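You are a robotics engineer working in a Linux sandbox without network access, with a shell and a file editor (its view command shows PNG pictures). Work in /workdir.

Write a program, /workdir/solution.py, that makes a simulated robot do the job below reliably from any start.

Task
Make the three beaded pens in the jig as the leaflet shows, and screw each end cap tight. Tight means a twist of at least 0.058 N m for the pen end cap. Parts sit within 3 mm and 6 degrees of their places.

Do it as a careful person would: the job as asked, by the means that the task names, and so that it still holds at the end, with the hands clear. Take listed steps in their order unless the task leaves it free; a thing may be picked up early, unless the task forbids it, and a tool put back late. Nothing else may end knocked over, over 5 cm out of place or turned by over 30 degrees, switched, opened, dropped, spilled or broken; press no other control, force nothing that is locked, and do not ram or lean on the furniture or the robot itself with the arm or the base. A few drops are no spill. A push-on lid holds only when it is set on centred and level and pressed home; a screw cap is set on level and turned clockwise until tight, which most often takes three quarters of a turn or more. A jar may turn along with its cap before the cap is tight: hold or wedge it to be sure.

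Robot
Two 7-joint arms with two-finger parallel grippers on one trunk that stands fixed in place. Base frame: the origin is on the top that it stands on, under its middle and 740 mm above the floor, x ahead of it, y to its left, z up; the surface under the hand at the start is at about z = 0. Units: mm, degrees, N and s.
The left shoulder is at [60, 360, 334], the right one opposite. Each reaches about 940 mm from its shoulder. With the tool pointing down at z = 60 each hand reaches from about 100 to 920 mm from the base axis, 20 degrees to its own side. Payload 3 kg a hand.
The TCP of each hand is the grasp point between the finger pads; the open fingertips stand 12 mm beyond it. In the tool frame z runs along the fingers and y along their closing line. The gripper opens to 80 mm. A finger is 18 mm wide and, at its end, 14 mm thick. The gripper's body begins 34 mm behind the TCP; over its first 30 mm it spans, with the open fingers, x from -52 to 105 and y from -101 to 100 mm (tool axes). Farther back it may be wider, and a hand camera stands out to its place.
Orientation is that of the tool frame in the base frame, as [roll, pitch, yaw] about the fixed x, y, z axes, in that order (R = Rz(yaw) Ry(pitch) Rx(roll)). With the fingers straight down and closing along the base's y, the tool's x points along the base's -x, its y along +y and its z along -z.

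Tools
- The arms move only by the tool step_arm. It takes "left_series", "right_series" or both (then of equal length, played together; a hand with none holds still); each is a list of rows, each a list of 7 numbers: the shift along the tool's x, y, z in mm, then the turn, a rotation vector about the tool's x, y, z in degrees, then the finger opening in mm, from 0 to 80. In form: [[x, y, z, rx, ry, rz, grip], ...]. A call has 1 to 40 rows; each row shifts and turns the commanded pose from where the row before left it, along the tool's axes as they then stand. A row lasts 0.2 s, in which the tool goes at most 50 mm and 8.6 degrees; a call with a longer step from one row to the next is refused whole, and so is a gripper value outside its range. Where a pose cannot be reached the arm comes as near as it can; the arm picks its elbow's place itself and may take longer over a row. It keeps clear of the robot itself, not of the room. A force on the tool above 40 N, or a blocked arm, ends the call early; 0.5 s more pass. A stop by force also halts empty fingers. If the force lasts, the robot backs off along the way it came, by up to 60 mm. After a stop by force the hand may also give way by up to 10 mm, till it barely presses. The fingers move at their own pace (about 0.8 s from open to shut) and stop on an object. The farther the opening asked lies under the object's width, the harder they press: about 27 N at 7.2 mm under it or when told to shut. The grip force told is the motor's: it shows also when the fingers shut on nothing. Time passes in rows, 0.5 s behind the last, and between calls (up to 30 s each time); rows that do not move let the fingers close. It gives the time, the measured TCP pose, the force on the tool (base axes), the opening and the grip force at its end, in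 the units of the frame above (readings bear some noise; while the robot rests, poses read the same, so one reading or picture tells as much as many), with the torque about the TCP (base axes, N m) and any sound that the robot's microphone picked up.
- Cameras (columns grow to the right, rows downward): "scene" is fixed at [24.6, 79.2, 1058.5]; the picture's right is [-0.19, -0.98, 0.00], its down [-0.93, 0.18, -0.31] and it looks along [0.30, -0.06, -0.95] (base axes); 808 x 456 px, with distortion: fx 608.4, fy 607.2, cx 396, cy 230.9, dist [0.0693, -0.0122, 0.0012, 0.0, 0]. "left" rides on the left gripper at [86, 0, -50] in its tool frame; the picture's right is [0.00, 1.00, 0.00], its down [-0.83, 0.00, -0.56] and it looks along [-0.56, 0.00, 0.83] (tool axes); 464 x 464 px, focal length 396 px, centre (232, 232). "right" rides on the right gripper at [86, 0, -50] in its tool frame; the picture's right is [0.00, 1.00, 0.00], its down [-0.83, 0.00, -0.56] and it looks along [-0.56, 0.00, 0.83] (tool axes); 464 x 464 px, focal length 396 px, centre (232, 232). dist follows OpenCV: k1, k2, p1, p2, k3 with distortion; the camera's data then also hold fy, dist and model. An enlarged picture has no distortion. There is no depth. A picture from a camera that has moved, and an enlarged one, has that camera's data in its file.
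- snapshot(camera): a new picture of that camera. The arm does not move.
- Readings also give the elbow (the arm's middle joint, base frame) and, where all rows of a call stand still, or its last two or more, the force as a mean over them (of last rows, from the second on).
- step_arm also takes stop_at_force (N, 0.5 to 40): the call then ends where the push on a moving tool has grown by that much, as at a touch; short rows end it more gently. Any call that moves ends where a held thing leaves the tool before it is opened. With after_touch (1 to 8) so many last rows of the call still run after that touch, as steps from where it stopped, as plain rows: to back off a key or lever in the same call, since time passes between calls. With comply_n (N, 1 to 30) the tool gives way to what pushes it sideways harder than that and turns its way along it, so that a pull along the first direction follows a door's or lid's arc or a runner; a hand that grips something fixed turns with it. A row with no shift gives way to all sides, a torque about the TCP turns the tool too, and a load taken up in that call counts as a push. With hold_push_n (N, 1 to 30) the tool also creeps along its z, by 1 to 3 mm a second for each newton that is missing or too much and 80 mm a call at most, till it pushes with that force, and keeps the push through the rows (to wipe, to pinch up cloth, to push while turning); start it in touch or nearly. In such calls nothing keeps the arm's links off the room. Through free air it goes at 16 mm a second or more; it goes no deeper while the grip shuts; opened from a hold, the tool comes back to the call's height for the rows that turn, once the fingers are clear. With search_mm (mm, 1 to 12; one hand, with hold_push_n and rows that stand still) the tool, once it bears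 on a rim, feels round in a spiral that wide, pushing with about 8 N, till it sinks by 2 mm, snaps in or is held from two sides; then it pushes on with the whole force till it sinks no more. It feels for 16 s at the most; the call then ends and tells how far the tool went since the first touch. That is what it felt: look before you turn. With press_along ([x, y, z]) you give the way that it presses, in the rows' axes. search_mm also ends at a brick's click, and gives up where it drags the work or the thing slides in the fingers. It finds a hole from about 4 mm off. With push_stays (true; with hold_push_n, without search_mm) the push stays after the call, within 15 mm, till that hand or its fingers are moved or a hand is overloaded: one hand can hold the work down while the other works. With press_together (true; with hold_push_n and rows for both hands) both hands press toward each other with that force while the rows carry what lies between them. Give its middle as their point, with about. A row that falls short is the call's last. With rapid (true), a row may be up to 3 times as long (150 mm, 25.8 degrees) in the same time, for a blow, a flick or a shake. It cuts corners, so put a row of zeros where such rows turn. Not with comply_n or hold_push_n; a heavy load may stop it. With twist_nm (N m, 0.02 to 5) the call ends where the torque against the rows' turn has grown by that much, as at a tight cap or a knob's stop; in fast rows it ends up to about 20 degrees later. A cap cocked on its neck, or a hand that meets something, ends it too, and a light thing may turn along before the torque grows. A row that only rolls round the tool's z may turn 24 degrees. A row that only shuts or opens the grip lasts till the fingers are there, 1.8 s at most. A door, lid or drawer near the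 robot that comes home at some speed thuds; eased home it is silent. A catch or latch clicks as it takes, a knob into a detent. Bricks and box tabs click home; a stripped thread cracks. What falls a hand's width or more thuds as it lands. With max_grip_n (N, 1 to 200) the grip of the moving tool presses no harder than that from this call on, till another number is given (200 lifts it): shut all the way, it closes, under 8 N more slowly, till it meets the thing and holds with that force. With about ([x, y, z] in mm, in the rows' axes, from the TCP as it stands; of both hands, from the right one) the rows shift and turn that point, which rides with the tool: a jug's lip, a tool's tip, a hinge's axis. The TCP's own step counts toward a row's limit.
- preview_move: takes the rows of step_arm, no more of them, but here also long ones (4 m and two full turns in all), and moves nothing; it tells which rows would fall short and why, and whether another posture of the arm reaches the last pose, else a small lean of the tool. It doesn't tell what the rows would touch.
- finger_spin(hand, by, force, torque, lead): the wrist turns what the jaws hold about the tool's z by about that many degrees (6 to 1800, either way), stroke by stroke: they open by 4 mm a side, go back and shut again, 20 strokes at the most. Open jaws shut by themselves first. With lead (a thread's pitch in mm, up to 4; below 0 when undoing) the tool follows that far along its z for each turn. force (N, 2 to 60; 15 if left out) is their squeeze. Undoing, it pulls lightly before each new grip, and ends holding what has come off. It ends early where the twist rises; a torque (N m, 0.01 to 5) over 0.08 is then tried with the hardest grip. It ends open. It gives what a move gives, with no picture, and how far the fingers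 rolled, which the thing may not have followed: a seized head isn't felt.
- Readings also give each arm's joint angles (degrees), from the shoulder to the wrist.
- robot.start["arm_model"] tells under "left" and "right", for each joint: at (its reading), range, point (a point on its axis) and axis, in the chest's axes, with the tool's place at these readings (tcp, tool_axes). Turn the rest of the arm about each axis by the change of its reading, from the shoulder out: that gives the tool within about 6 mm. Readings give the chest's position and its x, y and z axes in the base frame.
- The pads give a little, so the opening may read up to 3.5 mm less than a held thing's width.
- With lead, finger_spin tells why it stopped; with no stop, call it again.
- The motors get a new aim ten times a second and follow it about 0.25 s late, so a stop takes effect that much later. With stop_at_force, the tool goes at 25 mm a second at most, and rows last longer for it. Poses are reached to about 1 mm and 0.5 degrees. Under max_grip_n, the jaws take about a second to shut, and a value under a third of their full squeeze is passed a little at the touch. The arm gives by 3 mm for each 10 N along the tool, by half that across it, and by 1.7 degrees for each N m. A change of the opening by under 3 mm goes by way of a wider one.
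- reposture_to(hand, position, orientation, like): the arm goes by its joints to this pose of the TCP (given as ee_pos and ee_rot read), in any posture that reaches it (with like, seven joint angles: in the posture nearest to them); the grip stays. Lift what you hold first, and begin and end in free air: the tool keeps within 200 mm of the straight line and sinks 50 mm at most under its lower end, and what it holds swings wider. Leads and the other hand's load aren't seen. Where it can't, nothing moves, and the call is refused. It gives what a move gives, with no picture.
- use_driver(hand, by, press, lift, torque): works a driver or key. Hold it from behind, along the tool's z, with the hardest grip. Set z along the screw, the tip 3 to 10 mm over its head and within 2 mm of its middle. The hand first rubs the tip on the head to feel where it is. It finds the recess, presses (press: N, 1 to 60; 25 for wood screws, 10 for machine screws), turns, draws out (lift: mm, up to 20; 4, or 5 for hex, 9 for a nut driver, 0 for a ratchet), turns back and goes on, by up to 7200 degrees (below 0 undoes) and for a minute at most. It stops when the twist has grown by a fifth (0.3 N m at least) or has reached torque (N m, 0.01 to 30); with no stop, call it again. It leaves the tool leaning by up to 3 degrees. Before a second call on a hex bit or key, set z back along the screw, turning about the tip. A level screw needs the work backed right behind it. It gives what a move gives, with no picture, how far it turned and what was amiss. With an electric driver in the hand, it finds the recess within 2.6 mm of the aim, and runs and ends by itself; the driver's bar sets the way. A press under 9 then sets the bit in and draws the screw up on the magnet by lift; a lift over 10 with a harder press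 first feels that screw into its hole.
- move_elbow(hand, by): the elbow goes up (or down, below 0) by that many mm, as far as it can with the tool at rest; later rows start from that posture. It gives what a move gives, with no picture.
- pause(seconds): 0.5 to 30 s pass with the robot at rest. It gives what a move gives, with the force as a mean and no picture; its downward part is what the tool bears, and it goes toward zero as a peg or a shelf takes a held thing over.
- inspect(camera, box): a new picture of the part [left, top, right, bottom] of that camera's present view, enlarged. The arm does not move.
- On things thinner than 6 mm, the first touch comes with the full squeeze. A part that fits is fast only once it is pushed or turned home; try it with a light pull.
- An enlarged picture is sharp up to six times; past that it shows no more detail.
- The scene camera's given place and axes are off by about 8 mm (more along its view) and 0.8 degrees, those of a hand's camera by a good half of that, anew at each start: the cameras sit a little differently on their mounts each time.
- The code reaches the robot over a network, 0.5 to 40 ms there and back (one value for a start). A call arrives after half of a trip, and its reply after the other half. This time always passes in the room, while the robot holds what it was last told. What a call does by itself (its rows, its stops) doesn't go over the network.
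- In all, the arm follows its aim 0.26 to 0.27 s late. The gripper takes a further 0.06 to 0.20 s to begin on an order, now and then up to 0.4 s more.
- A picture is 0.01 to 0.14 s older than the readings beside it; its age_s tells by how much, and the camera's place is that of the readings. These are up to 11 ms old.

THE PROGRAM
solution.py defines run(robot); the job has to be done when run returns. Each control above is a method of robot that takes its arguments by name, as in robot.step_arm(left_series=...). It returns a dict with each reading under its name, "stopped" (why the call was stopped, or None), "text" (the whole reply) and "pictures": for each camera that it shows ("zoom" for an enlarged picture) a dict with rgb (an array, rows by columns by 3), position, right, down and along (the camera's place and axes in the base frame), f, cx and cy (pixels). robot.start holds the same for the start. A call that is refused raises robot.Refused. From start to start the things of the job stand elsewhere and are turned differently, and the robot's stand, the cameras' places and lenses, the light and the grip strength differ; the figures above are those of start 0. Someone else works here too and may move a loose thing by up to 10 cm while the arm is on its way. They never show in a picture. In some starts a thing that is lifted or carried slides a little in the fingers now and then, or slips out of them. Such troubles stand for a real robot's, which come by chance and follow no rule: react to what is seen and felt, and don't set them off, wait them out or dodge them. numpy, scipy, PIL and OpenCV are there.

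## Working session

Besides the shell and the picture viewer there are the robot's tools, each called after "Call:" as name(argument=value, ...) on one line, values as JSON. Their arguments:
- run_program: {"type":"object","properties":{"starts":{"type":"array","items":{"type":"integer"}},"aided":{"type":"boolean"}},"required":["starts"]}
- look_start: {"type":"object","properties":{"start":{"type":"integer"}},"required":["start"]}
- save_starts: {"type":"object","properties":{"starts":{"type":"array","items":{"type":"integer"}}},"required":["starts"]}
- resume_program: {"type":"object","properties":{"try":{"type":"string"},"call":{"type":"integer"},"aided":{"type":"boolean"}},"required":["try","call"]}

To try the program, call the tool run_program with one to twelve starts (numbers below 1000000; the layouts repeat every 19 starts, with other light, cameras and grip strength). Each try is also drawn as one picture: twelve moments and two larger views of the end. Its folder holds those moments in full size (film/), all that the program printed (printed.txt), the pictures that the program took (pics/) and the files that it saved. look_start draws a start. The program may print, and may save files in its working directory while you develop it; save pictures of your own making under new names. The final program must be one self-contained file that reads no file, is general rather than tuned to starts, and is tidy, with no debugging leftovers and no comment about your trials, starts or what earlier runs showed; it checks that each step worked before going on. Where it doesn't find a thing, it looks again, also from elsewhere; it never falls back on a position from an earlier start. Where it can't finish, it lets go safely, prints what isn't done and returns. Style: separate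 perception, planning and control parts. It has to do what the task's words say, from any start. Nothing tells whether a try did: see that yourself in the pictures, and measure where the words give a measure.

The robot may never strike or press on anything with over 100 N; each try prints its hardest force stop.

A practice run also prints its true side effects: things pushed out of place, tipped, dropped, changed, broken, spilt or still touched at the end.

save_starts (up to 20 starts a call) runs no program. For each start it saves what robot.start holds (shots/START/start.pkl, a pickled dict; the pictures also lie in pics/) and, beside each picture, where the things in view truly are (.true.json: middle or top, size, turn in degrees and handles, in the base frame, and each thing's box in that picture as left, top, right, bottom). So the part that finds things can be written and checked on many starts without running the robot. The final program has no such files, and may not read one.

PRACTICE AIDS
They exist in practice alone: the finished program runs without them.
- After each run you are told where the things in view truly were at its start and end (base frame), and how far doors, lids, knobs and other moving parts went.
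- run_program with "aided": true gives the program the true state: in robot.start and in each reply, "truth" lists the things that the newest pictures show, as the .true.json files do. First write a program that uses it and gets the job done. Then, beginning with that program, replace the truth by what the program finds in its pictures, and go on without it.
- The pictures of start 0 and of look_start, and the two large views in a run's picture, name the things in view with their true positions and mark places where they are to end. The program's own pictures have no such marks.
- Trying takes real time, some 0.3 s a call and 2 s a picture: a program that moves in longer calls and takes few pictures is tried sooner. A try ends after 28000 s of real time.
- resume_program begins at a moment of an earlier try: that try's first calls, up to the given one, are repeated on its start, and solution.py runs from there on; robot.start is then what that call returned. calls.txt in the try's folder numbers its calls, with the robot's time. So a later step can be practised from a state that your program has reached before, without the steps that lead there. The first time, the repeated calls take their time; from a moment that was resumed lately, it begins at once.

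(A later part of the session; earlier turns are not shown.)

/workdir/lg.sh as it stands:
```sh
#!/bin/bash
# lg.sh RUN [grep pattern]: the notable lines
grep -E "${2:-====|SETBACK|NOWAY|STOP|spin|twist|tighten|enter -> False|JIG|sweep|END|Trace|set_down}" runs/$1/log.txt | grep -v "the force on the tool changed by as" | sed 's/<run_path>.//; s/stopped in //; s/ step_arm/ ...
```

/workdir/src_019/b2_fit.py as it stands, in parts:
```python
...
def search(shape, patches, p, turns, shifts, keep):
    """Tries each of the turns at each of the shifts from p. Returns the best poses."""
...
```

```bash
cd /workdir; for s in 57 58 59 60 61 62 63 64 65 66; do echo "--- $s: $(head -c 700 runs/026_start$s/printed.txt | tr -s ' ' | tr '\n' '|')"; ./lg.sh 026_start$s "SETBACK|NOWAY|STOP.*(blocked|force on the tool went|above)|enter -> False|REFIND|SEARCH|END|Trace|set_down|burden" 200; done
```

```text
--- 57: the black pen's cap: the pen does not stand straight in its socket|The three pens are made and their caps are tight.| 
 469   722   burden 0.53
 494   777   NOWAY right [226.5 288.7 109.9] yaw 170 tilt -20 -> [189.  295.7  40.3] yaw 180 tilt -12 [ 43  45  34  96  -5  48 -98]
1029  1814 recover SETBACK Setback: the pen does not stand straight in its socket
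1194  2059 END real 2459 cpu 237
--- 58: gold lantern bead: it is no longer where it was seen|blue round bead: it slipped out of the fingers|chrome end cap: the arm was stopped on its way|the pink pen's cap: the pen does not stand straight in its socket|Not done: the blue round bead is not on the teal pen; the chrome end cap is not on the teal pen| 
 181   274   burden 0.43
 311   481   burden -0.38
 313   483   burden 0.38
 338   527   NOWAY left [341.  489.7 119.4] yaw -70 tilt -20 -> [353.2 454.5  46.7] yaw 0 tilt 0 [  28  -22  -69  170   -4   25 -105]
 469   735 recover SETBACK Setback: it is no longer where it was seen
 477   754 search_near SEARCH [390.1 381.7  18.7]
 590   940 recover SETBACK Dropped: it slipped out of the fingers
 593   946 search_near SEARCH [357.3 283.9 195.7]
 870  1324 recover SETBACK Setback: the arm was stopped on its way
 872  1329   NOWAY left [ 335.4 -314.1  455.8] yaw -10 tilt 0 -> [ 300.8 -325.5  116.6] yaw -30 tilt 0 [ 60  51  28  23 -22 107  62]
1094  1770 recover SETBACK Setback: the pen does not stand straight in its socket
1370  2301 END real 2619 cpu 326
--- 59: the pink pen's cap: the pen does not stand straight in its socket|the pink pen's cap: the pen does not stand straight in its socket|The three pens are made and their caps are tight.| 
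 234   362   burden 0.40
 745  1290 recover SETBACK Setback: the pen does not stand straight in its socket
 798  1367 recover SETBACK Setback: the pen does not stand straight in its socket
 867  1474   burden -0.38
1152  2080 END real 2475 cpu 226
--- 60: chrome end cap: as it is held, it cannot be put on|The three pens are made and their caps are tight.| 
 720  1175  enter -> False [-1.1  1.   4.5] F [0.5, 0.0, 0.0]
 725  1182 recover SETBACK Setback: as it is held, it cannot be put on
 731  1197  set_down -> [201.2 -20.1  57.7] yaw 90 tilt 37
1128  2046 END real 2433 cpu 234
--- 61: purple round bead: as it is held, it cannot be put on|the pink pen's cap: the pen does not stand straight in its socket|the pink pen's cap: the pen does not stand straight in its socket|the pink pen's cap: the pen does not stand straight in its socket|the pink pen's cap: the pen does not stand straight in its socket|The three pens are made and their caps are tight.| 
 235   356   burden 0.36
 626  1035 recover SETBACK Setback: as it is held, it cannot be put on
 632  1053  set_down -> [383.8 118.5  55. ] yaw -0 tilt 35
 794  1382 recover SETBACK Setback: the pen does not stand straight in its socket
 846  1456 recover SETBACK Setback: the pen does not stand straight in its socket
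 902  1534 recover SETBACK Setback: the pen does not stand straight in its socket
 951  1605 recover SETBACK Setback: the pen does not stand straight in its socket
1262  2268 END real 2671 cpu 262
--- 62: the teal pen's cap: the pen does not stand straight in its socket|the black pen's cap: it is no longer on its pen|Not done: the black pen's cap is not proved tight| 
 148   220   burden 0.36
 237   356   burden 0.39
 841  1436   NOWAY right [ 365.5 -401.5  110.9] yaw 110 tilt -20 -> [ 352.3 -365.7   38.7] yaw 45 tilt 0 [  22   -8  -36  165   22   34 -143]
 935  1695 recover SETBACK Setback: the pen does not stand straight in its socket
1035  1950 recover SETBACK Dropped: it is no longer on its pen
1044  1984 search_near SEARCH [344.5 -50.9  80.9]
1158  2212 search_near SEARCH [307.5 -57.5  12. ]
1259  2369 search_near SEARCH [308.2 -41.7  17.9]
1368  2607 END real 3083 cpu 393
--- 63: brown wooden bead: it is no longer where it was seen|The three pens are made and their caps are tight.| 
 429   714 recover SETBACK Setback: it is no longer where it was seen
 452   802 search_near SEARCH [306.7 -93.8  14.8]
 613  1114   NOWAY right [ 499.9 -591.   450.6] yaw -10 tilt -0 -> [305.4 330.9 114.3] yaw 90 tilt -20 [-29 -12   1 114   0  77 -18]
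 618  1128   NOWAY right [283.8 309.2 101.1] yaw 70 tilt -35 -> [305.8 368.8  38.9] yaw 105 tilt 0 [ 73  40  -3 113 -12  -8  14]
 800  1440   burden 0.37
1193  2327 END real 2748 cpu 312
--- 64: orange round bead: no way to grip it was found|orange round bead: no way to grip it was found|orange round bead: no way to grip it was found|orange round bead: no way to grip it was found|orange round bead: no way to grip it was found|orange round bead: no way to grip it was found|orange round bead: no way to grip it was found|orange round bead: no way to grip it was found|orange round bead: no way to grip it was found|orange round bead: no way to grip it was found|Not done: the orange round bead is not on the teal pen; the brown wooden bead is not on the teal pen; the blue round bead is not on the teal pen; the chrome end cap is not on the teal pen| 
 145   220   burden 0.44
 304   512 recover SETBACK Setback: no way to grip it was found
 312   556 recover SETBACK Setback: no way to grip it was found
 320   600 recover SETBACK Setback: no way to grip it was found
 328   646 recover SETBACK Setback: no way to grip it was found
 336   690 recover SETBACK Setback: no way to grip it was found
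 344   733 recover SETBACK Setback: no way to grip it was found
 352   778 recover SETBACK Setback: no way to grip it was found
 360   827 recover SETBACK Setback: no way to grip it was found
 368   878 recover SETBACK Setback: no way to grip it was found
 376   930 recover SETBACK Setback: no way to grip it was found
 589  1326   NOWAY left [499.4 590.2 450.6] yaw 10 tilt 0 -> [ 163.9 -174.4  110.3] yaw -10 tilt 20 [-29 -12   1 115   0  77 -18]
 820  1871   burden 0.42
 955  2142 END real 2409 cpu 350
--- 65: The three pens are made and their caps are tight.| 
 405   651  set_down -> [361.8  57.2  58.7] yaw 90 tilt 45
1065  2094 END real 2427 cpu 230
--- 66: pink barrel: it slipped out of the fingers|Not done: the pink barrel is not on the pink pen; the green round bead is not on the pink pen; the white daisy bead is not on the pink pen; the pink round bead is not on the pink pen; the chrome end cap is not on the pink pen| 
 141   227 recover SETBACK Dropped: it slipped out of the fingers
 144   233 search_near SEARCH [ 381.  -275.9  284.1]
 601   931   burden -0.37
 922  1622 END real 1989 cpu 268
```

```bash
cd /workdir && ./lg.sh 026_start57 "." 230 | awk '$1>=700' | grep -vE "measure_load|approach|pick|measure_again|measure_part" | head -120
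```

```text
 702  1167   #137 measure_seat 0.3s daisy bead 2v  [343.2  69.3 117.7] lean 0.5 yaw 80.1 sup 0.44 over -0.1 <daisy bead err [ 0.2  0.3 -0.3] yaw 79 tilt 0>
 702  1167  true_bead -> jig -90 pink barrel z81.0 y-159 green bead z99.0 y104 daisy bead z118.0 y79 pink bead z136.0 y-171 end cap z151.0 y-174
 706  1172   #138 measure_barrel 0.9s 2v barrel [342.8  69.5  80.5] lean 0.4 yaw -9.5 sup 0.64 tip [342.3  69.3 149.5] <pink barrel err [-0.2 -0.5 -0.5] yaw -159 tilt 0>
 718  1188  hold -> [342.   69.5 156. ] yaw -91 tilt 0 F [0.5, 0.1, 0.4]
 726  1198   #139 measure_barrel 0.8s 2v barrel [342.9  69.7  80.8] lean 0.3 yaw -0.3 sup 0.61 tip [343.3  69.6 149.8] <pink barrel err [-0.1 -0.3 -0.2] yaw -150 tilt 0>
 726  1198  true_up -> jig -90 pink barrel z81.0 y-150 green bead z99.0 y113 daisy bead z118.0 y88 pink bead z136.0 y-163 end cap z151.0 y-165
 726  1198 fit ======== chrome end cap -> teal  real 1525 cpu 169
 748  1238   #143 measure_barrel 1.2s 2v barrel [343.2   9.8  81.2] lean 0.3 yaw -3.1 sup 0.74 tip [343.1  10.1 150.2] <teal barrel err [ 0.2 -0.2  0.2] yaw 27 tilt 0>
 751  1242 enter goal [343.2  10.6 159.8] yaw -90 tilt 0 mouth [343.1  10.1 150.2]
 758  1251  enter -> True [ 0.   0.1 -0.6] F [0.3, -0.1, 1.4]
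 763  1259   #146 measure_seat 0.1s end cap 1v  [343.1  10.2 151.5] lean 0.8 yaw -159.1 sup 0.65 over 0.4 <end cap err [-0.9  0.2 -1.5] yaw 46 tilt 0>
 763  1259 screw_down == teal left real 1595
 767  1264   #147 measure_barrel 0.7s 2v barrel [343.2  10.   80.9] lean 0.4 yaw -9.4 sup 0.55 tip [343.4  10.5 149.9] <teal barrel err [ 0.2 -0.  -0.1] yaw 24 tilt 0>
 775  1279  hold -> [342.8   9.7 156.3] yaw 24 tilt -0 F [-0.6, -0.8, -0.1]
 776  1345   STOP left finger_spin the twist at the wrist rose to the torque asked for {} [342.4   9.9 155. ] F [0.5, -0.3, 0.6] q [ 26   2  25 147  -2  32 -33]
 776  1345   spin 991.0 8 [342.4   9.9 155. ]
 780  1350   #148 measure_seat 0.1s end cap 1v  [342.8   9.6 150.3] lean 0.3 yaw 0.5 sup 0.66 over -0.6 <end cap err [-0.2 -0.4 -0.7] yaw 122 tilt 0>
 780  1350  screw_down -> jig -90 teal barrel z81.0 y22 orange bead z99.0 y172 barrel bead z118.0 y71 blue bead z136.0 y-123 end cap z151.0 y122
 780  1350 prove == teal left real 1706
 784  1356   #149 measure_barrel 0.9s 2v barrel [343.    9.6  80.8] lean 0.4 yaw -8.2 sup 0.63 tip [342.9  10.  149.8] <teal barrel err [-0.  -0.4 -0.2] yaw 22 tilt 0>
 796  1373  hold -> [343.2   9.9 156.7] yaw -26 tilt -0 F [-0.1, 0.3, 0.7]
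 798  1377   STOP left row 8 (left hand): the torque grew by the amount asked; the commanded pose is now the measured one {} [343.1   9.8 156.7] F [-0.2, -0.1, 0.1] q [ 23   2  28 147  -2  31  12]
 798  1377  wrench -> True (22.0, 0.072) yaw -40.4 M [  0. -40.  60.] grip 28.6 w 11.7 teal barrel z81.0 y18 orange bead z99.0 y168 barrel bead z118.0 y67 blue bead z136.0 y-127 end cap z151.0 y116
 802  1382   STOP left row 5 (left hand): the torque grew by the amount asked; the commanded pose is now the measured one {} [343.2   9.8 156.6] F [-0.6, -0.9, 0.6] q [ 23   2  28 147  -2  31  11]
 802  1382  wrench -> True (22.0, 0.072) yaw -40.9 M [  0. -30.  20.] grip 28.6 w 11.9 teal barrel z81.0 y19 orange bead z99.0 y169 barrel bead z118.0 y68 blue bead z136.0 y-126 end cap z151.0 y115
 803  1383  prove -> jig -90 teal barrel z81.0 y25 orange bead z99.0 y175 barrel bead z118.0 y74 blue bead z136.0 y-120 end cap z151.0 y121
 803  1383 true_up == teal left real 1735
 804  1384   STOP left row 5 (left hand): the torque grew by the amount asked; the commanded pose is now the measured one {} [343.1   9.8 157. ] F [0.1, 0.0, 0.5] q [ 23   2  28 147  -2  31  12]
 804  1384  wrench -> True (16.0, 0.02) yaw -40.0 M [-10. -10.  30.] grip 28.9 w 11.9 teal barrel z81.0 y20 orange bead z100.0 y170 barrel bead z118.0 y69 blue bead z137.0 y-125 end cap z151.0 y116
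 811  1393   #150 measure_barrel 1.2s 2v barrel [343.1  10.2  81.4] lean 0.2 yaw -2.5 sup 0.59 tip [343.4  10.1 150.4] <teal barrel err [0.1 0.2 0.4] yaw 29 tilt 0>
 811  1393  true_up -> jig -90 teal barrel z81.0 y29 orange bead z99.0 y178 barrel bead z118.0 y78 blue bead z136.0 y-117 end cap z151.0 y125
 811  1393 fit ======== chrome end cap -> black  real 1748 cpu 185
 832  1441   #154 measure_barrel 1.2s 2v barrel [343.  -50.4  80.7] lean 0.2 yaw 2.7 sup 0.70 tip [343.  -50.6 149.7] <black barrel err [ 0.  -0.4 -0.3] yaw -30 tilt 0>
 835  1444 enter goal [343.  -49.7 158.7] yaw 90 tilt 0 mouth [343.  -50.6 149.7]
 842  1453  enter -> True [ 0.4 -0.2  0.6] F [-0.3, -0.7, 1.0]
 847  1461   #157 measure_seat 0.1s end cap 1v  [342.9 -50.3 153. ] lean 0.1 yaw -30.1 sup 0.64 over 2.3 <end cap err [-0.1 -0.3 -0. ] yaw 83 tilt 0>
 847  1461 screw_down == black right real 1818
 851  1466   #158 measure_barrel 1.0s 2v barrel [343.3 -50.4  80.7] lean 0.7 yaw -11.5 sup 0.60 tip [343.1 -49.6 149.7] <black barrel err [ 0.3 -0.4 -0.3] yaw -38 tilt 0>
 859  1481  hold -> [342.9 -49.5 156.2] yaw 212 tilt -0 F [-0.1, 0.2, -0.1]
 860  1542   spin 981.0 8 [342.3 -50.4 154.2]
 861  1575   STOP right finger_spin the twist at the wrist rose to the torque asked for {} [343.3 -50.4 152.9] F [0.1, -0.5, -0.3] q [ 28  -2  20 153   0  29 -73]
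 861  1575   spin 191.0 4 [343.3 -50.4 152.9]
 865  1579   #159 measure_seat 0.1s end cap 1v  [343.  -50.3 150. ] lean 0.6 yaw -0.4 sup 0.71 over -0.7 <end cap err [ 0.  -0.3 -1. ] yaw 6 tilt 0>
 865  1579  screw_down -> jig -90 lack barrel z81.0 y-38 red bead z99.0 y-19 antern bead z118.0 y-110 purple bead z136.0 y149 end cap z151.0 y6
 865  1579 prove == black right real 1992
 869  1585   #160 measure_barrel 0.8s 2v barrel [342.9 -50.5  81.5] lean 0.4 yaw -3.5 sup 0.61 tip [342.6 -50.2 150.5] <black barrel err [-0.1 -0.5  0.5] yaw -38 tilt 0>
 881  1602  hold -> [342.  -49.7 156.9] yaw 162 tilt 0 F [0.9, 0.2, 0.5]
 883  1604   STOP right row 4 (right hand): the torque grew by the amount asked; the commanded pose is now the measured one {} [342.  -49.7 156.9] F [-0.7, -0.5, -0.6] q [  33   -3   15  153    1   30 -111]
 883  1604  wrench -> True (22.0, 0.072) yaw 157.9 M [-60. -40. -10.] grip 29.4 w 12.1 lack barrel z81.0 y-42 red bead z99.0 y-24 antern bead z118.0 y-115 purple bead z136.0 y144 end cap z151.0 y1
 887  1609   STOP right row 5 (right hand): the torque grew by the amount asked; the commanded pose is now the measured one {} [341.8 -49.6 156.9] F [-0.3, -0.1, -1.2] q [  33   -3   16  153    1   30 -111]
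 887  1609  wrench -> True (22.0, 0.072) yaw 158.1 M [-10. -20.  20.] grip 28.9 w 12.1 lack barrel z81.0 y-42 red bead z99.0 y-23 antern bead z118.0 y-114 purple bead z136.0 y145 end cap z151.0 y2
 888  1610  prove -> jig -90 lack barrel z81.0 y-36 red bead z99.0 y-17 antern bead z118.0 y-108 purple bead z136.0 y151 end cap z151.0 y8
 888  1610 true_up == black right real 2026
 889  1611   STOP right row 4 (right hand): the torque grew by the amount asked; the commanded pose is now the measured one {} [341.6 -49.6 156.9] F [-0.6, 0.8, 0.8] q [  33   -3   16  153    1   30 -113]
 889  1611  wrench -> True (16.0, 0.02) yaw 160.2 M [30. 20.  0.] grip 28.5 w 12.1 lack barrel z81.0 y-40 red bead z99.0 y-21 antern bead z118.0 y-112 purple bead z136.0 y147 end cap z151.0 y4
 891  1614 true_bead == black right real 2032
 895  1619   #161 measure_seat 0.3s lantern bead 2v  [343.4 -51.  117.7] lean 0.5 yaw 24.8 sup 0.57 over -0.8 <gold lantern bead err [ 0.4 -0.  -0.3] yaw -110 tilt 0>
 899  1626   #162 measure_barrel 0.7s 2v barrel [343.  -50.3  80.8] lean 0.2 yaw -6.4 sup 0.57 tip [343.2 -50.5 149.8] <black barrel err [-0.  -0.3 -0.2] yaw -38 tilt 0>
 911  1642  hold -> [342.6 -50.  129.2] yaw 92 tilt -0 F [0.0, 0.0, 0.0]
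 919  1655   #163 measure_seat 0.3s lantern bead 2v  [343.2 -50.7 117.4] lean 0.3 yaw 16.2 sup 0.54 over -0.4 <gold lantern bead err [ 0.2  0.3 -0.6] yaw -119 tilt 0>
 923  1661   #164 measure_barrel 0.9s 2v barrel [343.1 -50.2  80.8] lean 1.1 yaw -7.9 sup 0.57 tip [343.  -48.9 149.8] <black barrel err [ 0.1 -0.2 -0.2] yaw -41 tilt 0>
 935  1677  hold -> [342.7 -49.8 128.5] yaw 84 tilt -0 F [0.8, -0.2, -0.5]
 943  1690   #165 measure_seat 0.2s lantern bead 2v  [344.9 -52.6 118.1] lean 0.6 yaw 23.0 sup 0.43 over 0.4 <gold lantern bead err [-0.1  0.4  0.1] yaw -113 tilt 2>
 947  1696   #166 measure_barrel 0.9s 2v barrel [344.3 -51.8  81.1] lean 1.7 yaw -6.7 sup 0.60 tip [346.  -53.  150.1] <black barrel err [ 0.3 -0.8  0.1] yaw -30 tilt 2>
 959  1713  hold -> [345.7 -52.1 128.1] yaw 90 tilt 0 F [-0.6, 1.0, -0.3]
 967  1726   #167 measure_seat 0.3s lantern bead 2v  [343.7 -51.2 117.4] lean 0.5 yaw 15.2 sup 0.57 over -0.7 <gold lantern bead err [-0.3 -0.2 -0.6] yaw -120 tilt 0>
 971  1732   #168 measure_barrel 0.9s 2v barrel [343.3 -50.6  80.9] lean 0.7 yaw 1.0 sup 0.57 tip [343.7 -51.3 149.9] <black barrel err [ 0.3 -0.6 -0.1] yaw -33 tilt 0>
 983  1748  hold -> [342.9 -50.9 128.2] yaw 83 tilt 0 F [-0.9, 0.1, -0.3]
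 991  1760   #169 measure_seat 0.3s lantern bead 2v  [343.2 -51.  117.6] lean 0.7 yaw 4.7 sup 0.51 over -0.3 <gold lantern bead err [ 0.2  0.  -0.4] yaw -130 tilt 0>
 995  1766   #170 measure_barrel 0.7s 2v barrel [342.8 -50.6  81.3] lean 0.3 yaw -4.7 sup 0.62 tip [343.2 -50.5 150.3] <black barrel err [-0.2 -0.6  0.3] yaw -40 tilt 0>
1004  1780  hold -> [343.3 -50.5 128.6] yaw 117 tilt 0 F [0.4, -0.3, -0.3]
1008  1786  true_bead -> jig -90 lack barrel z81.0 y-30 red bead z99.0 y-31 antern bead z118.0 y-123 purple bead z136.0 y137 end cap z151.0 y1
1012  1791   #171 measure_barrel 0.8s 2v barrel [340.8 -50.7  81.7] lean 2.6 yaw -3.5 sup 0.64 tip [337.7 -50.7 150.6] <black barrel err [-0.2 -0.7  0.7] yaw -30 tilt 3>
1021  1804  hold -> [337.5 -50.2 157.1] yaw 93 tilt 0 F [-0.7, 0.2, 0.1]
1029  1814   #172 measure_barrel 1.1s 2v barrel [341.1 -50.6  81.3] lean 2.0 yaw -2.1 sup 0.62 tip [338.7 -50.3 150.3] <black barrel err [ 0.1 -0.6  0.3] yaw -29 tilt 2>
1029  1814 recover SETBACK Setback: the pen does not stand straight in its socket
1031  1821 prove == black right real 2225
1035  1826   #173 measure_barrel 0.9s 2v barrel [341.1 -50.1  80.6] lean 2.0 yaw -2.1 sup 0.62 tip [338.8 -49.7 149.5] <black barrel err [ 0.1 -0.1 -0.4] yaw -29 tilt 2>
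1045  1840  hold -> [338.5 -49.5 156.1] yaw 163 tilt 0 F [0.5, 0.4, -0.5]
1047  1844   STOP right row 8 (right hand): the torque grew by the amount asked; the commanded pose is now the measured one {} [338.  -49.4 156.2] F [0.9, 0.9, -0.3] q [ 78  -4 -30 153  -4  30 -97]
1047  1844  wrench -> True (22.0, 0.072) yaw 148.3 M [10. 10. 60.] grip 28.8 w 12.0 lack barrel z81.0 y-39 red bead z99.0 y-40 antern bead z118.0 y-132 purple bead z136.0 y127 end cap z151.0 y-9
1051  1849   STOP right row 5 (right hand): the torque grew by the amount asked; the commanded pose is now the measured one {} [338.5 -49.  156.5] F [1.6, -0.2, -0.6] q [ 77  -4 -30 153  -4  30 -95]
1051  1849  wrench -> True (22.0, 0.072) yaw 146.3 M [-20.  10. -30.] grip 28.7 w 12.0 lack barrel z81.0 y-40 red bead z100.0 y-41 antern bead z118.0 y-133 purple bead z136.0 y126 end cap z151.0 y-9
1052  1850  prove -> jig -90 lack barrel z81.0 y-34 red bead z100.0 y-35 antern bead z118.0 y-127 purple bead z136.0 y132 end cap z151.0 y-3
1052  1850 true_up == black right real 2259
1053  1851   STOP right row 4 (right hand): the torque grew by the amount asked; the commanded pose is now the measured one {} [338.8 -49.  156.2] F [1.0, 0.0, -1.1] q [ 77  -4 -29 153  -4  30 -99]
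1053  1851  wrench -> True (16.0, 0.02) yaw 149.3 M [  0.  20. -10.] grip 28.7 w 12.0 lack barrel z81.0 y-37 red bead z100.0 y-38 antern bead z118.0 y-130 purple bead z136.0 y129 end cap z151.0 y-7
1055  1853 true_bead == black right real 2264
1059  1860   #174 measure_seat 0.2s lantern bead 2v  [342.2 -51.1 117.5] lean 1.3 yaw 7.9 sup 0.53 over -0.1 <gold lantern bead err [ 0.2 -0.1 -0.5] yaw -127 tilt 1>
1063  1865   #175 measure_barrel 0.8s 2v barrel [342.7 -50.2  80.6] lean 0.3 yaw -7.1 sup 0.60 tip [342.4 -49.8 149.6] <black barrel err [-0.3 -0.2 -0.4] yaw -35 tilt 1>
1075  1882  hold -> [342.2 -50.1 128. ] yaw 120 tilt 0 F [-0.4, -0.1, 0.0]
1083  1895   #176 measure_seat 0.2s lantern bead 2v  [343.2 -50.6 117.5] lean 0.8 yaw 14.7 sup 0.56 over -0.1 <gold lantern bead err [ 0.2 -0.6 -0.5] yaw -120 tilt 0>
1087  1901   #177 measure_barrel 1.1s 2v barrel [342.8 -50.3  80.8] lean 0.4 yaw 8.0 sup 0.61 tip [342.8 -49.8 149.8] <black barrel err [-0.2 -0.3 -0.2] yaw -25 tilt 0>
1099  1917  hold -> [342.6 -50.8 128.5] yaw 83 tilt 0 F [0.9, 1.1, 0.1]
1107  1930   #178 measure_seat 0.3s lantern bead 2v  [342.9 -50.5 117. ] lean 0.7 yaw -1.7 sup 0.55 over -0.8 <gold lantern bead err [-0.1  0.5 -1. ] yaw -137 tilt 0>
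1111  1936   #179 measure_barrel 0.8s 2v barrel [342.9 -50.3  80.9] lean 0.8 yaw -5.3 sup 0.61 tip [343.6 -49.6 149.8] <black barrel err [-0.1 -0.3 -0.1] yaw -39 tilt 0>
1123  1953  hold -> [342.9 -50.6 128.6] yaw 111 tilt 0 F [0.0, -0.4, 0.5]
1131  1965   #180 measure_seat 0.3s lantern bead 2v  [343.4 -51.2 117.7] lean 0.2 yaw 47.5 sup 0.55 over -0.1 <gold lantern bead err [ 0.4 -0.2 -0.3] yaw -132 tilt 0>
1135  1972   #181 measure_barrel 1.0s 2v barrel [343.3 -50.3  80.9] lean 0.3 yaw -2.5 sup 0.56 tip [343.3 -50.7 149.9] <black barrel err [ 0.3 -0.3 -0.1] yaw -34 tilt 0>
1145  1986  hold -> [343.6 -50.7 128.8] yaw 115 tilt 0 F [0.4, -0.6, 0.6]
1153  1998   #182 measure_seat 0.3s lantern bead 2v  [342.9 -50.8 117.3] lean 0.9 yaw -3.9 sup 0.55 over -0.6 <gold lantern bead err [-0.1  0.2 -0.7] yaw -139 tilt 0>
1157  2004   #183 measure_barrel 1.1s 2v barrel [343.1 -50.8  81.3] lean 1.2 yaw -16.0 sup 0.56 tip [342.  -49.8 150.2] <black barrel err [ 0.1 -0.8  0.3] yaw -39 tilt 0>
1169  2019  hold -> [342.2 -50.3 128.8] yaw 109 tilt 0 F [0.6, -0.1, -0.6]
1173  2025  true_bead -> jig -90 lack barrel z81.0 y-37 red bead z99.0 y-45 antern bead z118.0 y-137 purple bead z136.0 y122 end cap z151.0 y-9
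1177  2030   #184 measure_barrel 1.1s 2v barrel [342.9 -50.7  81.3] lean 0.3 yaw -5.0 sup 0.58 tip [342.6 -50.8 150.3] <black barrel err [-0.1 -0.7  0.3] yaw -37 tilt 0>
1185  2042  hold -> [342.5 -50.9 157.3] yaw 93 tilt -0 F [-0.1, 1.1, -0.1]
1193  2052   #185 measure_barrel 0.8s 2v barrel [342.8 -50.6  81.7] lean 0.3 yaw -1.1 sup 0.60 tip [343.1 -50.6 150.7] <black barrel err [-0.2 -0.6  0.7] yaw -28 tilt 0>
1193  2052  true_up -> jig -90 lack barrel z81.0 y-28 red bead z99.0 y-36 antern bead z118.0 y-128 purple bead z136.0 y131 end cap z151.0 y0
1194  2059 END real 2459 cpu 237
```

```bash
cd /workdir && cat > dev/rel.py <<'EOF'
import re,sys,glob
for d in sorted(glob.glob(f'/workdir/runs/{sys.argv[1]}_start*')):
    print(d[-11:]); line=''
    for l in open(d+'/log.txt'):
        if 'screw_down ==' in l:
            if line: print(line)
            line='  '+l.split('==')[1].split('real')[0]; base=None
        m=re.search(r' spin (-?[\d.]+)',l)
        if m and 'finger_spin' not in l: line+=f' spin{float(m[1]):.0f}'
        m=re.search(r'(screw_down|wrench|prove|true_bead|true_up) ->.*barrel z[\d.]+ y(-?\d+).*end cap z([\d.]+) y(-?\d+)',l)
        if m:
            b=int(re.search(r'(?:pink|teal|lack) barrel z[\d.]+ y(-?\d+)',l)[1]); rel=int(m[4])-b
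            if base is None: base=rel; b0=b
            tag={'screw_down':'S','wrench':'w','prove':'P','true_bead':'B','true_up':'U'}[m[1]]
            if tag=='w': tag+=('!' if 'True' in l else '-')+('l' if '0.02)' in l else '')
            line+=f' {tag}{(rel-base+180)%360-180:+d}({(b-b0+180)%360-180:+d})'
    print(line)
EOF
python3 dev/rel.py 026
```

```text
026_start57
   pink left  spin981 spin32 S+0(+0) w!-10(-5) w!-11(-3) P-11(+3) w!l-11(-2) B-11(-1) U-11(+8)
   teal left  spin991 S+0(+0) w!-2(-4) w!-4(-3) P-4(+3) w!l-4(-2) U-4(+7)
   black right  spin981 spin191 S+0(+0) w!-1(-4) w!+0(-4) P+0(+2) w!l+0(-2) B-13(+8) w!-14(-1) w!-13(-2) P-13(+4) w!l-14(+1) B-16(+1) U-16(+10)
026_start58
   pink left  spin1167 spin76 S+0(+0) w!+0(-2) w!+0(-2) P+1(+3) w!l+0(+2) B-16(-123) w!-15(-123) w!-16(-124) P-15(-118) w!l-16(-121) B-20(-118) U-20(-109)
   black left  spin860 spin141 S+0(+0) w!-11(-10) w!-13(-7) P-12(-2) w!l-13(-5) B-12(-3) U-12(+6)
026_start59
   pink left  spin982 S+0(+0) w!-5(-5) w!-6(-3) P-6(+3) w!l-6(-1) B-6(+0) w!-7(-2) w!-8(-4) P-9(+2) w!l-9(+1) B-9(+5) w!-10(-3) w!-10(-3) P-11(+3) w!l-11(-1) B-11(+0) U-11(+9)
   teal left  spin559 spin447 S+0(+0) w!+0(-4) w!+0(-4) P+0(+2) w!l+0(-2) U+0(+7)
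   black left  spin860 spin321 S+0(+0) w!+0(-5) w!+0(-5) P+0(+1) w!l+1(-3) B-2(-4) U-2(+6)
026_start60
   pink left  spin1056 S+0(+0) w!-1(-3) w!-1(-4) P-1(+2) w!l-1(-1) B-1(+1) U-1(+10)
   teal left  spin982 S+0(+0) w!-7(-6) w!-8(-4) P-8(+2) w!l-8(-2) U-8(+7)
   black right  spin1050 spin54 S+0(+0) w!-11(-6) w!-13(-3) P-12(+2) w!l-12(-1) B-12(+0) U-12(+12)
026_start61
   pink right  spin997 S+0(+0) w!-1(-3) w!-2(-6) P-2(+0) w!l-2(-1) B-2(+2) w!-2(-4) w!-4(-4) P-3(+2) w!l-3(+0) B-4(+2) w!-5(-3) w!-5(-5) P-6(+2) w!l-5(+0) B-5(+2) w!-5(-4) w!-5(-4) P-6(+3) w!l-6(-1) B-6(+0)
   teal right  spin981 spin11 S+0(+0) w!-6(-6) w!-7(-4) P-8(+2) w!l-8(-2) U-8(+7)
   black right  spin748 spin488 S+0(+0) w!+0(-5) w!+0(-5) P+0(+0) w!l+0(-2) B+0(+0) U+0(+9)
026_start62
   pink right  spin1040 spin216 S+0(+0) w!+0(-4) w!+1(-4) P+1(+2) w!l+1(-2) B-15(+7) U-15(+16)
   teal right  spin860 spin421 S+0(+0) w-+0(-7) w!+0(-5) w!+0(-6) P+0(+0) w!l+1(-3) w!+0(-6) w!+0(-5) P+1(+0) w!l+0(-2) U+0(+6)
   black right  spin937 spin170
026_start63
   pink left  spin1096 S+0(+0) w!-2(-5) w!-2(-3) P-2(+3) w!l-3(-1) B-2(+0) U-2(+9)
   teal left  spin1070 S+0(+0) w!-1(-2) w!+0(-1) P+0(+5) w!l+0(+0) U-1(+9)
   black right  spin767 spin414 S+0(+0) w!+0(-6) w!+0(-5) P+0(+1) w!l+0(-1) B+0(-1) U+0(+8)
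026_start64
   pink left  spin860 spin371 S+0(+0) w!+0(-5) w!+0(-5) P+0(+1) w!l+0(-2) B-39(-2) U-39(+7)
   black left  spin1123 S+0(+0) w!-12(-8) w!-13(-5) P-13(+1) w!l-13(-3) B-13(-2) U-13(+8)
026_start65
   pink left  spin989 S+0(+0) w!-2(-4) w!-4(-3) P-4(+3) w!l-3(-2) B-4(+0) U-4(+9)
   teal left  spin789 spin293 S+0(+0) w!-2(-3) w!-4(-3) P-4(+3) w!l-4(-3) U-4(+6)
   black left  spin859 spin316 S+0(+0) w!+0(-9) w-+0(-22) w!+0(-11) P+0(-6) w!l+0(-7) B-6(+0) U-6(+9)
026_start66
   teal left  spin998 S+0(+0) w!-11(-5) w!-12(-4) P-13(+2) w!l-12(-2) U-13(+7)
   black left  spin790 spin260 S+0(+0) w!-1(-4) w!+0(-5) P+0(+1) w!l-1(-1) B+0(+0) U+0(+10)
```

```bash
cd /workdir && grep -l heard runs/026_*/log.txt; grep -h heard runs/026_*/log.txt | cut -c1-220; cat > dev/rel2.py <<'EOF'
import re,sys,glob
for d in sorted(glob.glob(f'/workdir/runs/{sys.argv[1]}_start*')):
    print(d[-11:]); line=''; capy=None; by=None; started=False
    for l in open(d+'/log.txt'):
        if '========' in l:
            if line: print(line)
            line=''; started='end cap' in l
        if not started: continue
        m=re.search(r'measure_barrel.*yaw (-?\d+) tilt',l)
        if m: by=int(m[1])
        m=re.search(r'measure_load.*<end cap.*yaw (-?\d+) tilt (\d+)',l)
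        if m: capy=int(m[1])
        m=re.search(r'enter goal.*yaw (-?\d+) tilt (-?\d+)',l)
        if m: base=capy-by; line=f'  tilt {m[2]:>3}'
        m=re.search(r'measure_seat.*end cap.*over (-?[\d.]+) <end cap.*yaw (-?\d+) tilt',l)
        if m and ' placed' not in line: line+=f' placed{(base-(int(m[2])-by)+30)%360-30:4d} '
        m=re.search(r' spin (-?[\d.]+)',l)
        if m and 'finger_spin' not in l: line+=f' spin{float(m[1]):.0f}'
        m=re.search(r'(screw_down|prove|true_up) ->.*barrel z[\d.]+ y(-?\d+).*end cap z([\d.]+) y(-?\d+)',l)
        if m:
            mm=re.search(r'(pink|teal|lack) barrel z[\d.]+ y(-?\d+)',l); rel=int(m[4])-int(mm[2])
            line+=f' {m[1][0].upper()}{(base-rel-900)%360+900}'+(' '+mm[1] if m[1]=='screw_down' else '')
    print(line)
EOF
python3 dev/rel2.py 026
```

```text
runs/026_start58/log.txt
 590   940   STOP left step_arm stopped in row 14 (left hand): the held thing left the tool; the commanded pose is now the measured one {'heard': 'thud'} [357.3 283.9 195.7] F [0.3, 1.4, 0.3] q [ 24 -19 -10 158  -4  59  
026_start57
  tilt   0 placed  98  spin981 spin32 S1088 pink P1099 T1099
  tilt   0 placed  98  spin991 S1097 teal P1101 T1101
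  tilt   0 placed  99  spin981 spin191 S1248 lack P1248 P901 T904
026_start58
  tilt   0 placed 100  spin1167 spin76 S971 pink P970 P986 T991
  tilt   0 placed  94  spin860 spin141 S1086 lack P1098 T1098
026_start59
  tilt   0 placed  99  spin982 S1094 pink P1100 P1103 P1105 T1105
  tilt   0 placed  97  spin559 spin447 S1114 teal P1114 T1114
  tilt   0 placed  99  spin860 spin321 S1254 lack P1254 T1256
026_start60
  tilt   0 placed  99  spin1056 S1117 pink P1118 T1118
  tilt   0 placed  98  spin982 S1090 teal P1098 T1098
  tilt  24 placed   0  spin1050 spin54 S1085 lack P1097 T1097
026_start61
  tilt   0 placed  99  spin997 S1100 pink P1102 P1103 P1106 P1106
  tilt   0 placed 100  spin981 spin11 S1091 teal P1099 T1099
  tilt   0 placed  98  spin748 spin488 S968 lack P968 T968
026_start62
  tilt   0 placed 100  spin1040 spin216 S988 pink P987 T1003
  tilt  12 placed   0  spin860 spin421 S1250 teal P1250 P1249 T1250
  tilt   0 placed 102  spin937 spin170

026_start63
  tilt -12 placed   0  spin1096 S1095 pink P1097 T1097
  tilt   0 placed 100  spin1070 S1165 teal P1165 T1166
  tilt   0 placed  99  spin767 spin414 S906 lack P906 T906
026_start64
  tilt  35 placed   0  spin860 spin371 S1212 pink P1212 T1251
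  tilt -12 placed   0  spin1123 S1086 lack P1099 T1099
026_start65
  tilt   0 placed  98  spin989 S1095 pink P1099 T1099
  tilt -12 placed   0  spin789 spin293 S1095 teal P1099 T1099
  tilt   0 placed 100  spin859 spin316 S1239 lack P1239 T1245
026_start66
  tilt   0 placed 100  spin998 S1087 teal P1100 T1100
  tilt   0 placed  99  spin790 spin260 S1148 lack P1148 T1148
```

```bash
cd /workdir && ls runs | tail -32 | tr '\n' ' '; cat dev/x0.py; ls dev; for r in runs/022* runs/023*; do echo $r; ls $r; head -c 3500 $r/printed.txt; done
```

```text
017_start11 017_start2 017_start5 018_start13 019_start11 019_start38 019_start40 019_start41 019_start42 019_start45 019_start47 019_start48 019_start5 019_start51 019_start52 019_start54 020_start47 021_start11 022_start11 023_start11 024_start11 025_start11 026_start57 026_start58 026_start59 026_start60 026_start61 026_start62 026_start63 026_start64 026_start65 026_start66 import numpy as np
def wrap(a, p=360.): return (a + p / 2) % p - p / 2
class X:
    def __init__(s, robot):
        s.r, s.R = robot, dict(robot.start)
        s.h = min(('left', 'right'), key=lambda h: s.R[h + '_ee_pos'][2]); s.log = open('log.txt', 'w', buffering=1)
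        s.call('snapshot', camera=s.h)
    def call(s, c, **k):
        r = getattr(s.r, c)(**k); s.R.update(r); return r
    def g(s, w): return s.R[s.h + '_' + w]
    def T(s):
        p = np.array(s.g('ee_pos'))
        T = [t for t in s.R.get('truth', []) if np.linalg.norm((t['centre'] - p)[:2]) < 9]
        T.sort(key=lambda t: t['centre'][2]); return T
    def st(s):
        T = s.T(); B = next((t for t in T if 'pen barrel' in t['name']), None); C = next((t for t in T if 'cap' in t['name']), None)
        if not B or not C: return str([t['name'] for t in T])
        J = next((t for t in s.R['truth'] if 'jig' in t['name']), dict(yaw=np.nan))
        return f"J{J['yaw']:.0f} B{B['yaw']:.0f}({wrap(B['yaw'] - J['yaw'], 60):.0f}) t{B['tilt']} z{B['centre'][2]:.0f} rel {wrap(C['yaw'] - B['yaw']):.0f} cz{C['centre'][2]:.0f} beads " + ' '.join(f"{wrap(t['yaw'] - B['yaw']):.0f}" for t in T if 'bead' in t['name']) + f" hand {s.g('ee_rot')[2]:.0f} z{s.g('ee_pos')[2]:.1f} w{s.g('grip_width')} F{s.g('force')}"
    def say(s, *a): print('%.0f' % s.R['time'], *a, s.st(), file=s.log)
    def rows(s, rows, **k): return s.call('step_arm', **{s.h + '_series': [[float(x) for x in r] for r in rows]}, **k)
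    def m(s, n): return float(np.mean([s.call('pause', seconds=0.5)[s.h + '_moment'][2] for _ in range(n)]))
    def spin(s, by, force, torque, lead=0.7):
        r = s.call('finger_spin', hand=s.h, by=by, force=force, torque=torque, lead=lead); s.say('spin', by, force, torque, '->', r['fingers rolled'], r['strokes'], r['stopped']); return r
an.py
ba.py
ba2.py
base.py
by.py
cal.py
d1.py
d2.py
ds.py
e1.py
e10.py
e11.py
e2.py
e3.py
e4.py
e5.py
e6.py
e7.py
e8.py
e9.py
ed.py
f1.py
f2.py
f3.py
f4.py
f5.py
fit1.py
hook.py
k1.py
k2.py
k3.py
kin.py
lib.py
mkparts.py
ml.py
p1.py
p2.py
p3.py
parts_view.py
rec.py
rel.py
rel2.py
s1.py
t1.py
tune.py
tw.py
x0.py
runs/022_start11
calls.txt
film
film.png
log.txt
pics
printed.txt
solution.py
time: 821.0
left_ee_pos: [499.9, 590.4, 449.2]
left_ee_rot: [179.9, -0.1, -170.2]
left_force: [0.1, 0.7, -0.2]
left_mean force: [-0.02, 0.1, -0.02]
left_moment: [0.0, 0.01, -0.01]
left_grip_width: 79.7
left_gripper_force: 0.1
left_joint angles: [-30.6, -11.8, 2.8, 114.5, 0.5, 77.4, -18.3]
left_elbow: [75.3, 365.6, 659.5]
right_ee_pos: [343.7, 21.1, 153.8]
right_ee_rot: [179.8, -0.2, 70.9]
right_force: [-0.9, 0.4, 0.1]
right_mean force: [-0.04, 0.0, 0.08]
right_moment: [0.0, 0.04, 0.04]
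right_grip_width: 20.3
right_gripper_force: 0.0
right_joint angles: [138.5, 54.1, -85.1, 136.7, 66.6, 61.4, 118.5]
right_elbow: [-79.9, -128.0, 513.3]
chest position: [0.2, 0.1, 334.1]
chest axes: [[1.0, 0.0, 0.0], [0.0, 1.0, 0.0], [0.0, 0.0, 1.0]]
481 start J-90 B21(-9) t0 z81 rel 86 cz153 beads  hand 38 z154.7 w22.5 F[0.4, -0.1, 0.4]
532 spin 930 20 0.08 -> 930.0 6 None J-90 B22(-8) t0 z81 rel -121 cz151 beads  hand -172 z153.4 w20.2 F[0.5, -0.3, -0.2]
550 grip 35.0 zero -0.001 J-90 B23(-7) t0 z81 rel -122 cz151 beads  hand -172 z153.3 w11.8 F[0.6, 0.8, 0.3]
557 slow 4 m 0.014 J-90 B22(-8) t0 z81 rel -125 cz151 beads  hand -176 z153.3 w11.8 F[0.4, -0.4, -0.3]
564 slow 8 m 0.024 J-90 B22(-8) t0 z81 rel -129 cz151 beads  hand 180 z153.3 w11.8 F[-0.4, 0.2, 0.9]
571 slow 12 m 0.032 J-90 B22(-8) t0 z81 rel -133 cz151 beads  hand 176 z153.3 w11.8 F[-0.4, 0.0, 0.2]
578 slow 16 m 0.024 J-90 B21(-9) t0 z82 rel -136 cz152 beads  hand 172 z153.8 w11.8 F[0.8, 0.0, -0.2]
584 slow 20 m -0.004 J-90 B21(-9) t0 z82 rel -140 cz152 beads  hand 168 z153.7 w11.8 F[-0.9, -0.5, 0.4]
591 slow 24 m 0.002 J-90 B21(-9) t0 z81 rel -144 cz152 beads  hand 164 z153.6 w11.8 F[-0.4, -1.0, -0.9]
598 slow 28 m 0.007 J-90 B21(-9) t0 z81 rel -148 cz151 beads  hand 160 z153.5 w11.8 F[0.4, -0.6, 0.0]
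605 slow 32 m 0.004 J-90 B21(-9) t0 z81 rel -152 cz151 beads  hand 156 z153.4 w11.8 F[-0.9, -0.4, 0.6]
612 slow 36 m 0.024 J-90 B22(-8) t0 z81 rel -157 cz151 beads  hand 152 z153.3 w11.8 F[0.1, -0.2, 1.6]
619 slow 40 m 0.012 J-90 B21(-9) t0 z81 rel -160 cz151 beads  hand 148 z153.4 w11.8 F[0.8, -0.9, 0.0]
626 slow 44 m 0.031 J-90 B21(-9) t0 z81 rel -164 cz151 beads  hand 144 z153.4 w11.8 F[-0.2, -0.5, 0.4]
632 slow 48 m 0.024 J-90 B20(-10) t0 z81 rel -167 cz151 beads  hand 140 z153.3 w11.8 F[-0.1, -0.5, -0.5]
639 slow 52 m 0.049 J-90 B19(-11) t0 z81 rel -170 cz151 beads  hand 136 z153.3 w11.8 F[0.2, 0.1, 0.5]
647 slow 56 m 0.032 J-90 B18(-12) t0 z83 rel -173 cz153 beads  hand 132 z155.0 w11.8 F[-1.0, -0.8, -0.3]
654 slow 60 m 0.046 J-90 B17(-13) t0 z82 rel -176 cz152 beads  hand 128 z154.0 w11.8 F[-1.0, -0.7, -0.1]
661 slow 64 m 0.052 J-90 B16(-14) t0 z82 rel -179 cz152 beads  hand 124 z153.7 w11.8 F[0.0, -1.2, -0.4]
668 slow 68 m 0.059 J-90 B15(-15) t0 z82 rel 178 cz152 beads  hand 120 z153.7 w11.8 F[0.4, -0.9, -1.4]
675 slow 72 m 0.074 J-90 B15(-15) t0 z81 rel 174 cz152 beads  hand 116 z153.6 w11.8 F[0.5, -0.9, 0.0]
682 slow 76 m 0.054 J-90 B12(-18) t0 z82 rel 173 cz152 beads  hand 112 z154.3 w11.8 F[0.3, 0.7, 0.6]
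683 open J-90 B28(-2) t0 z81 rel 173 cz151 beads  hand 112 z154.3 w20.0 F[0.0, -0.3, -0.3]
692 fast 4 16 0.05 m 0.067 J-90 B13(-17) t0 z81 rel 173 cz151 beads  hand 96 z154.2 w12.1 F[-0.8, -0.1, 2.7]
693 open J-90 B17(-13) t0 z81 rel 173 cz151 beads  hand 96 z153.0 w20.2 F[-1.0, -1.1, -0.4]
702 fast 8 16 0.05 m 0.036 J-90 B14(-16) t0 z81 rel 173 cz151 beads  hand 80 z153.3 w11.9 F[0.8, -0.8, -0.8]
703 open J-90 B19(-11) t0 z81 rel 173 cz151 beads  hand 80 z153.2 w20.2 F[-0.4, 0.3, -runs/023_start11
calls.txt
film
film.png
log.txt
pics
printed.txt
solution.py
                                                                                                                                                                                                                                                                                                                                                                                                                                                                                                                                                                                                                                                                                                                                                                                                                                                                                                                                                                                                                                                                                                                                                                                                                                                                                                                                                                                                                                                                                                                                                                                                                                                                                                                                                                                                                                                                                                           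                                                                                                                                                                                                                                                                                                                                                                                                                                                                                                                                                                                                                                                                                         
```

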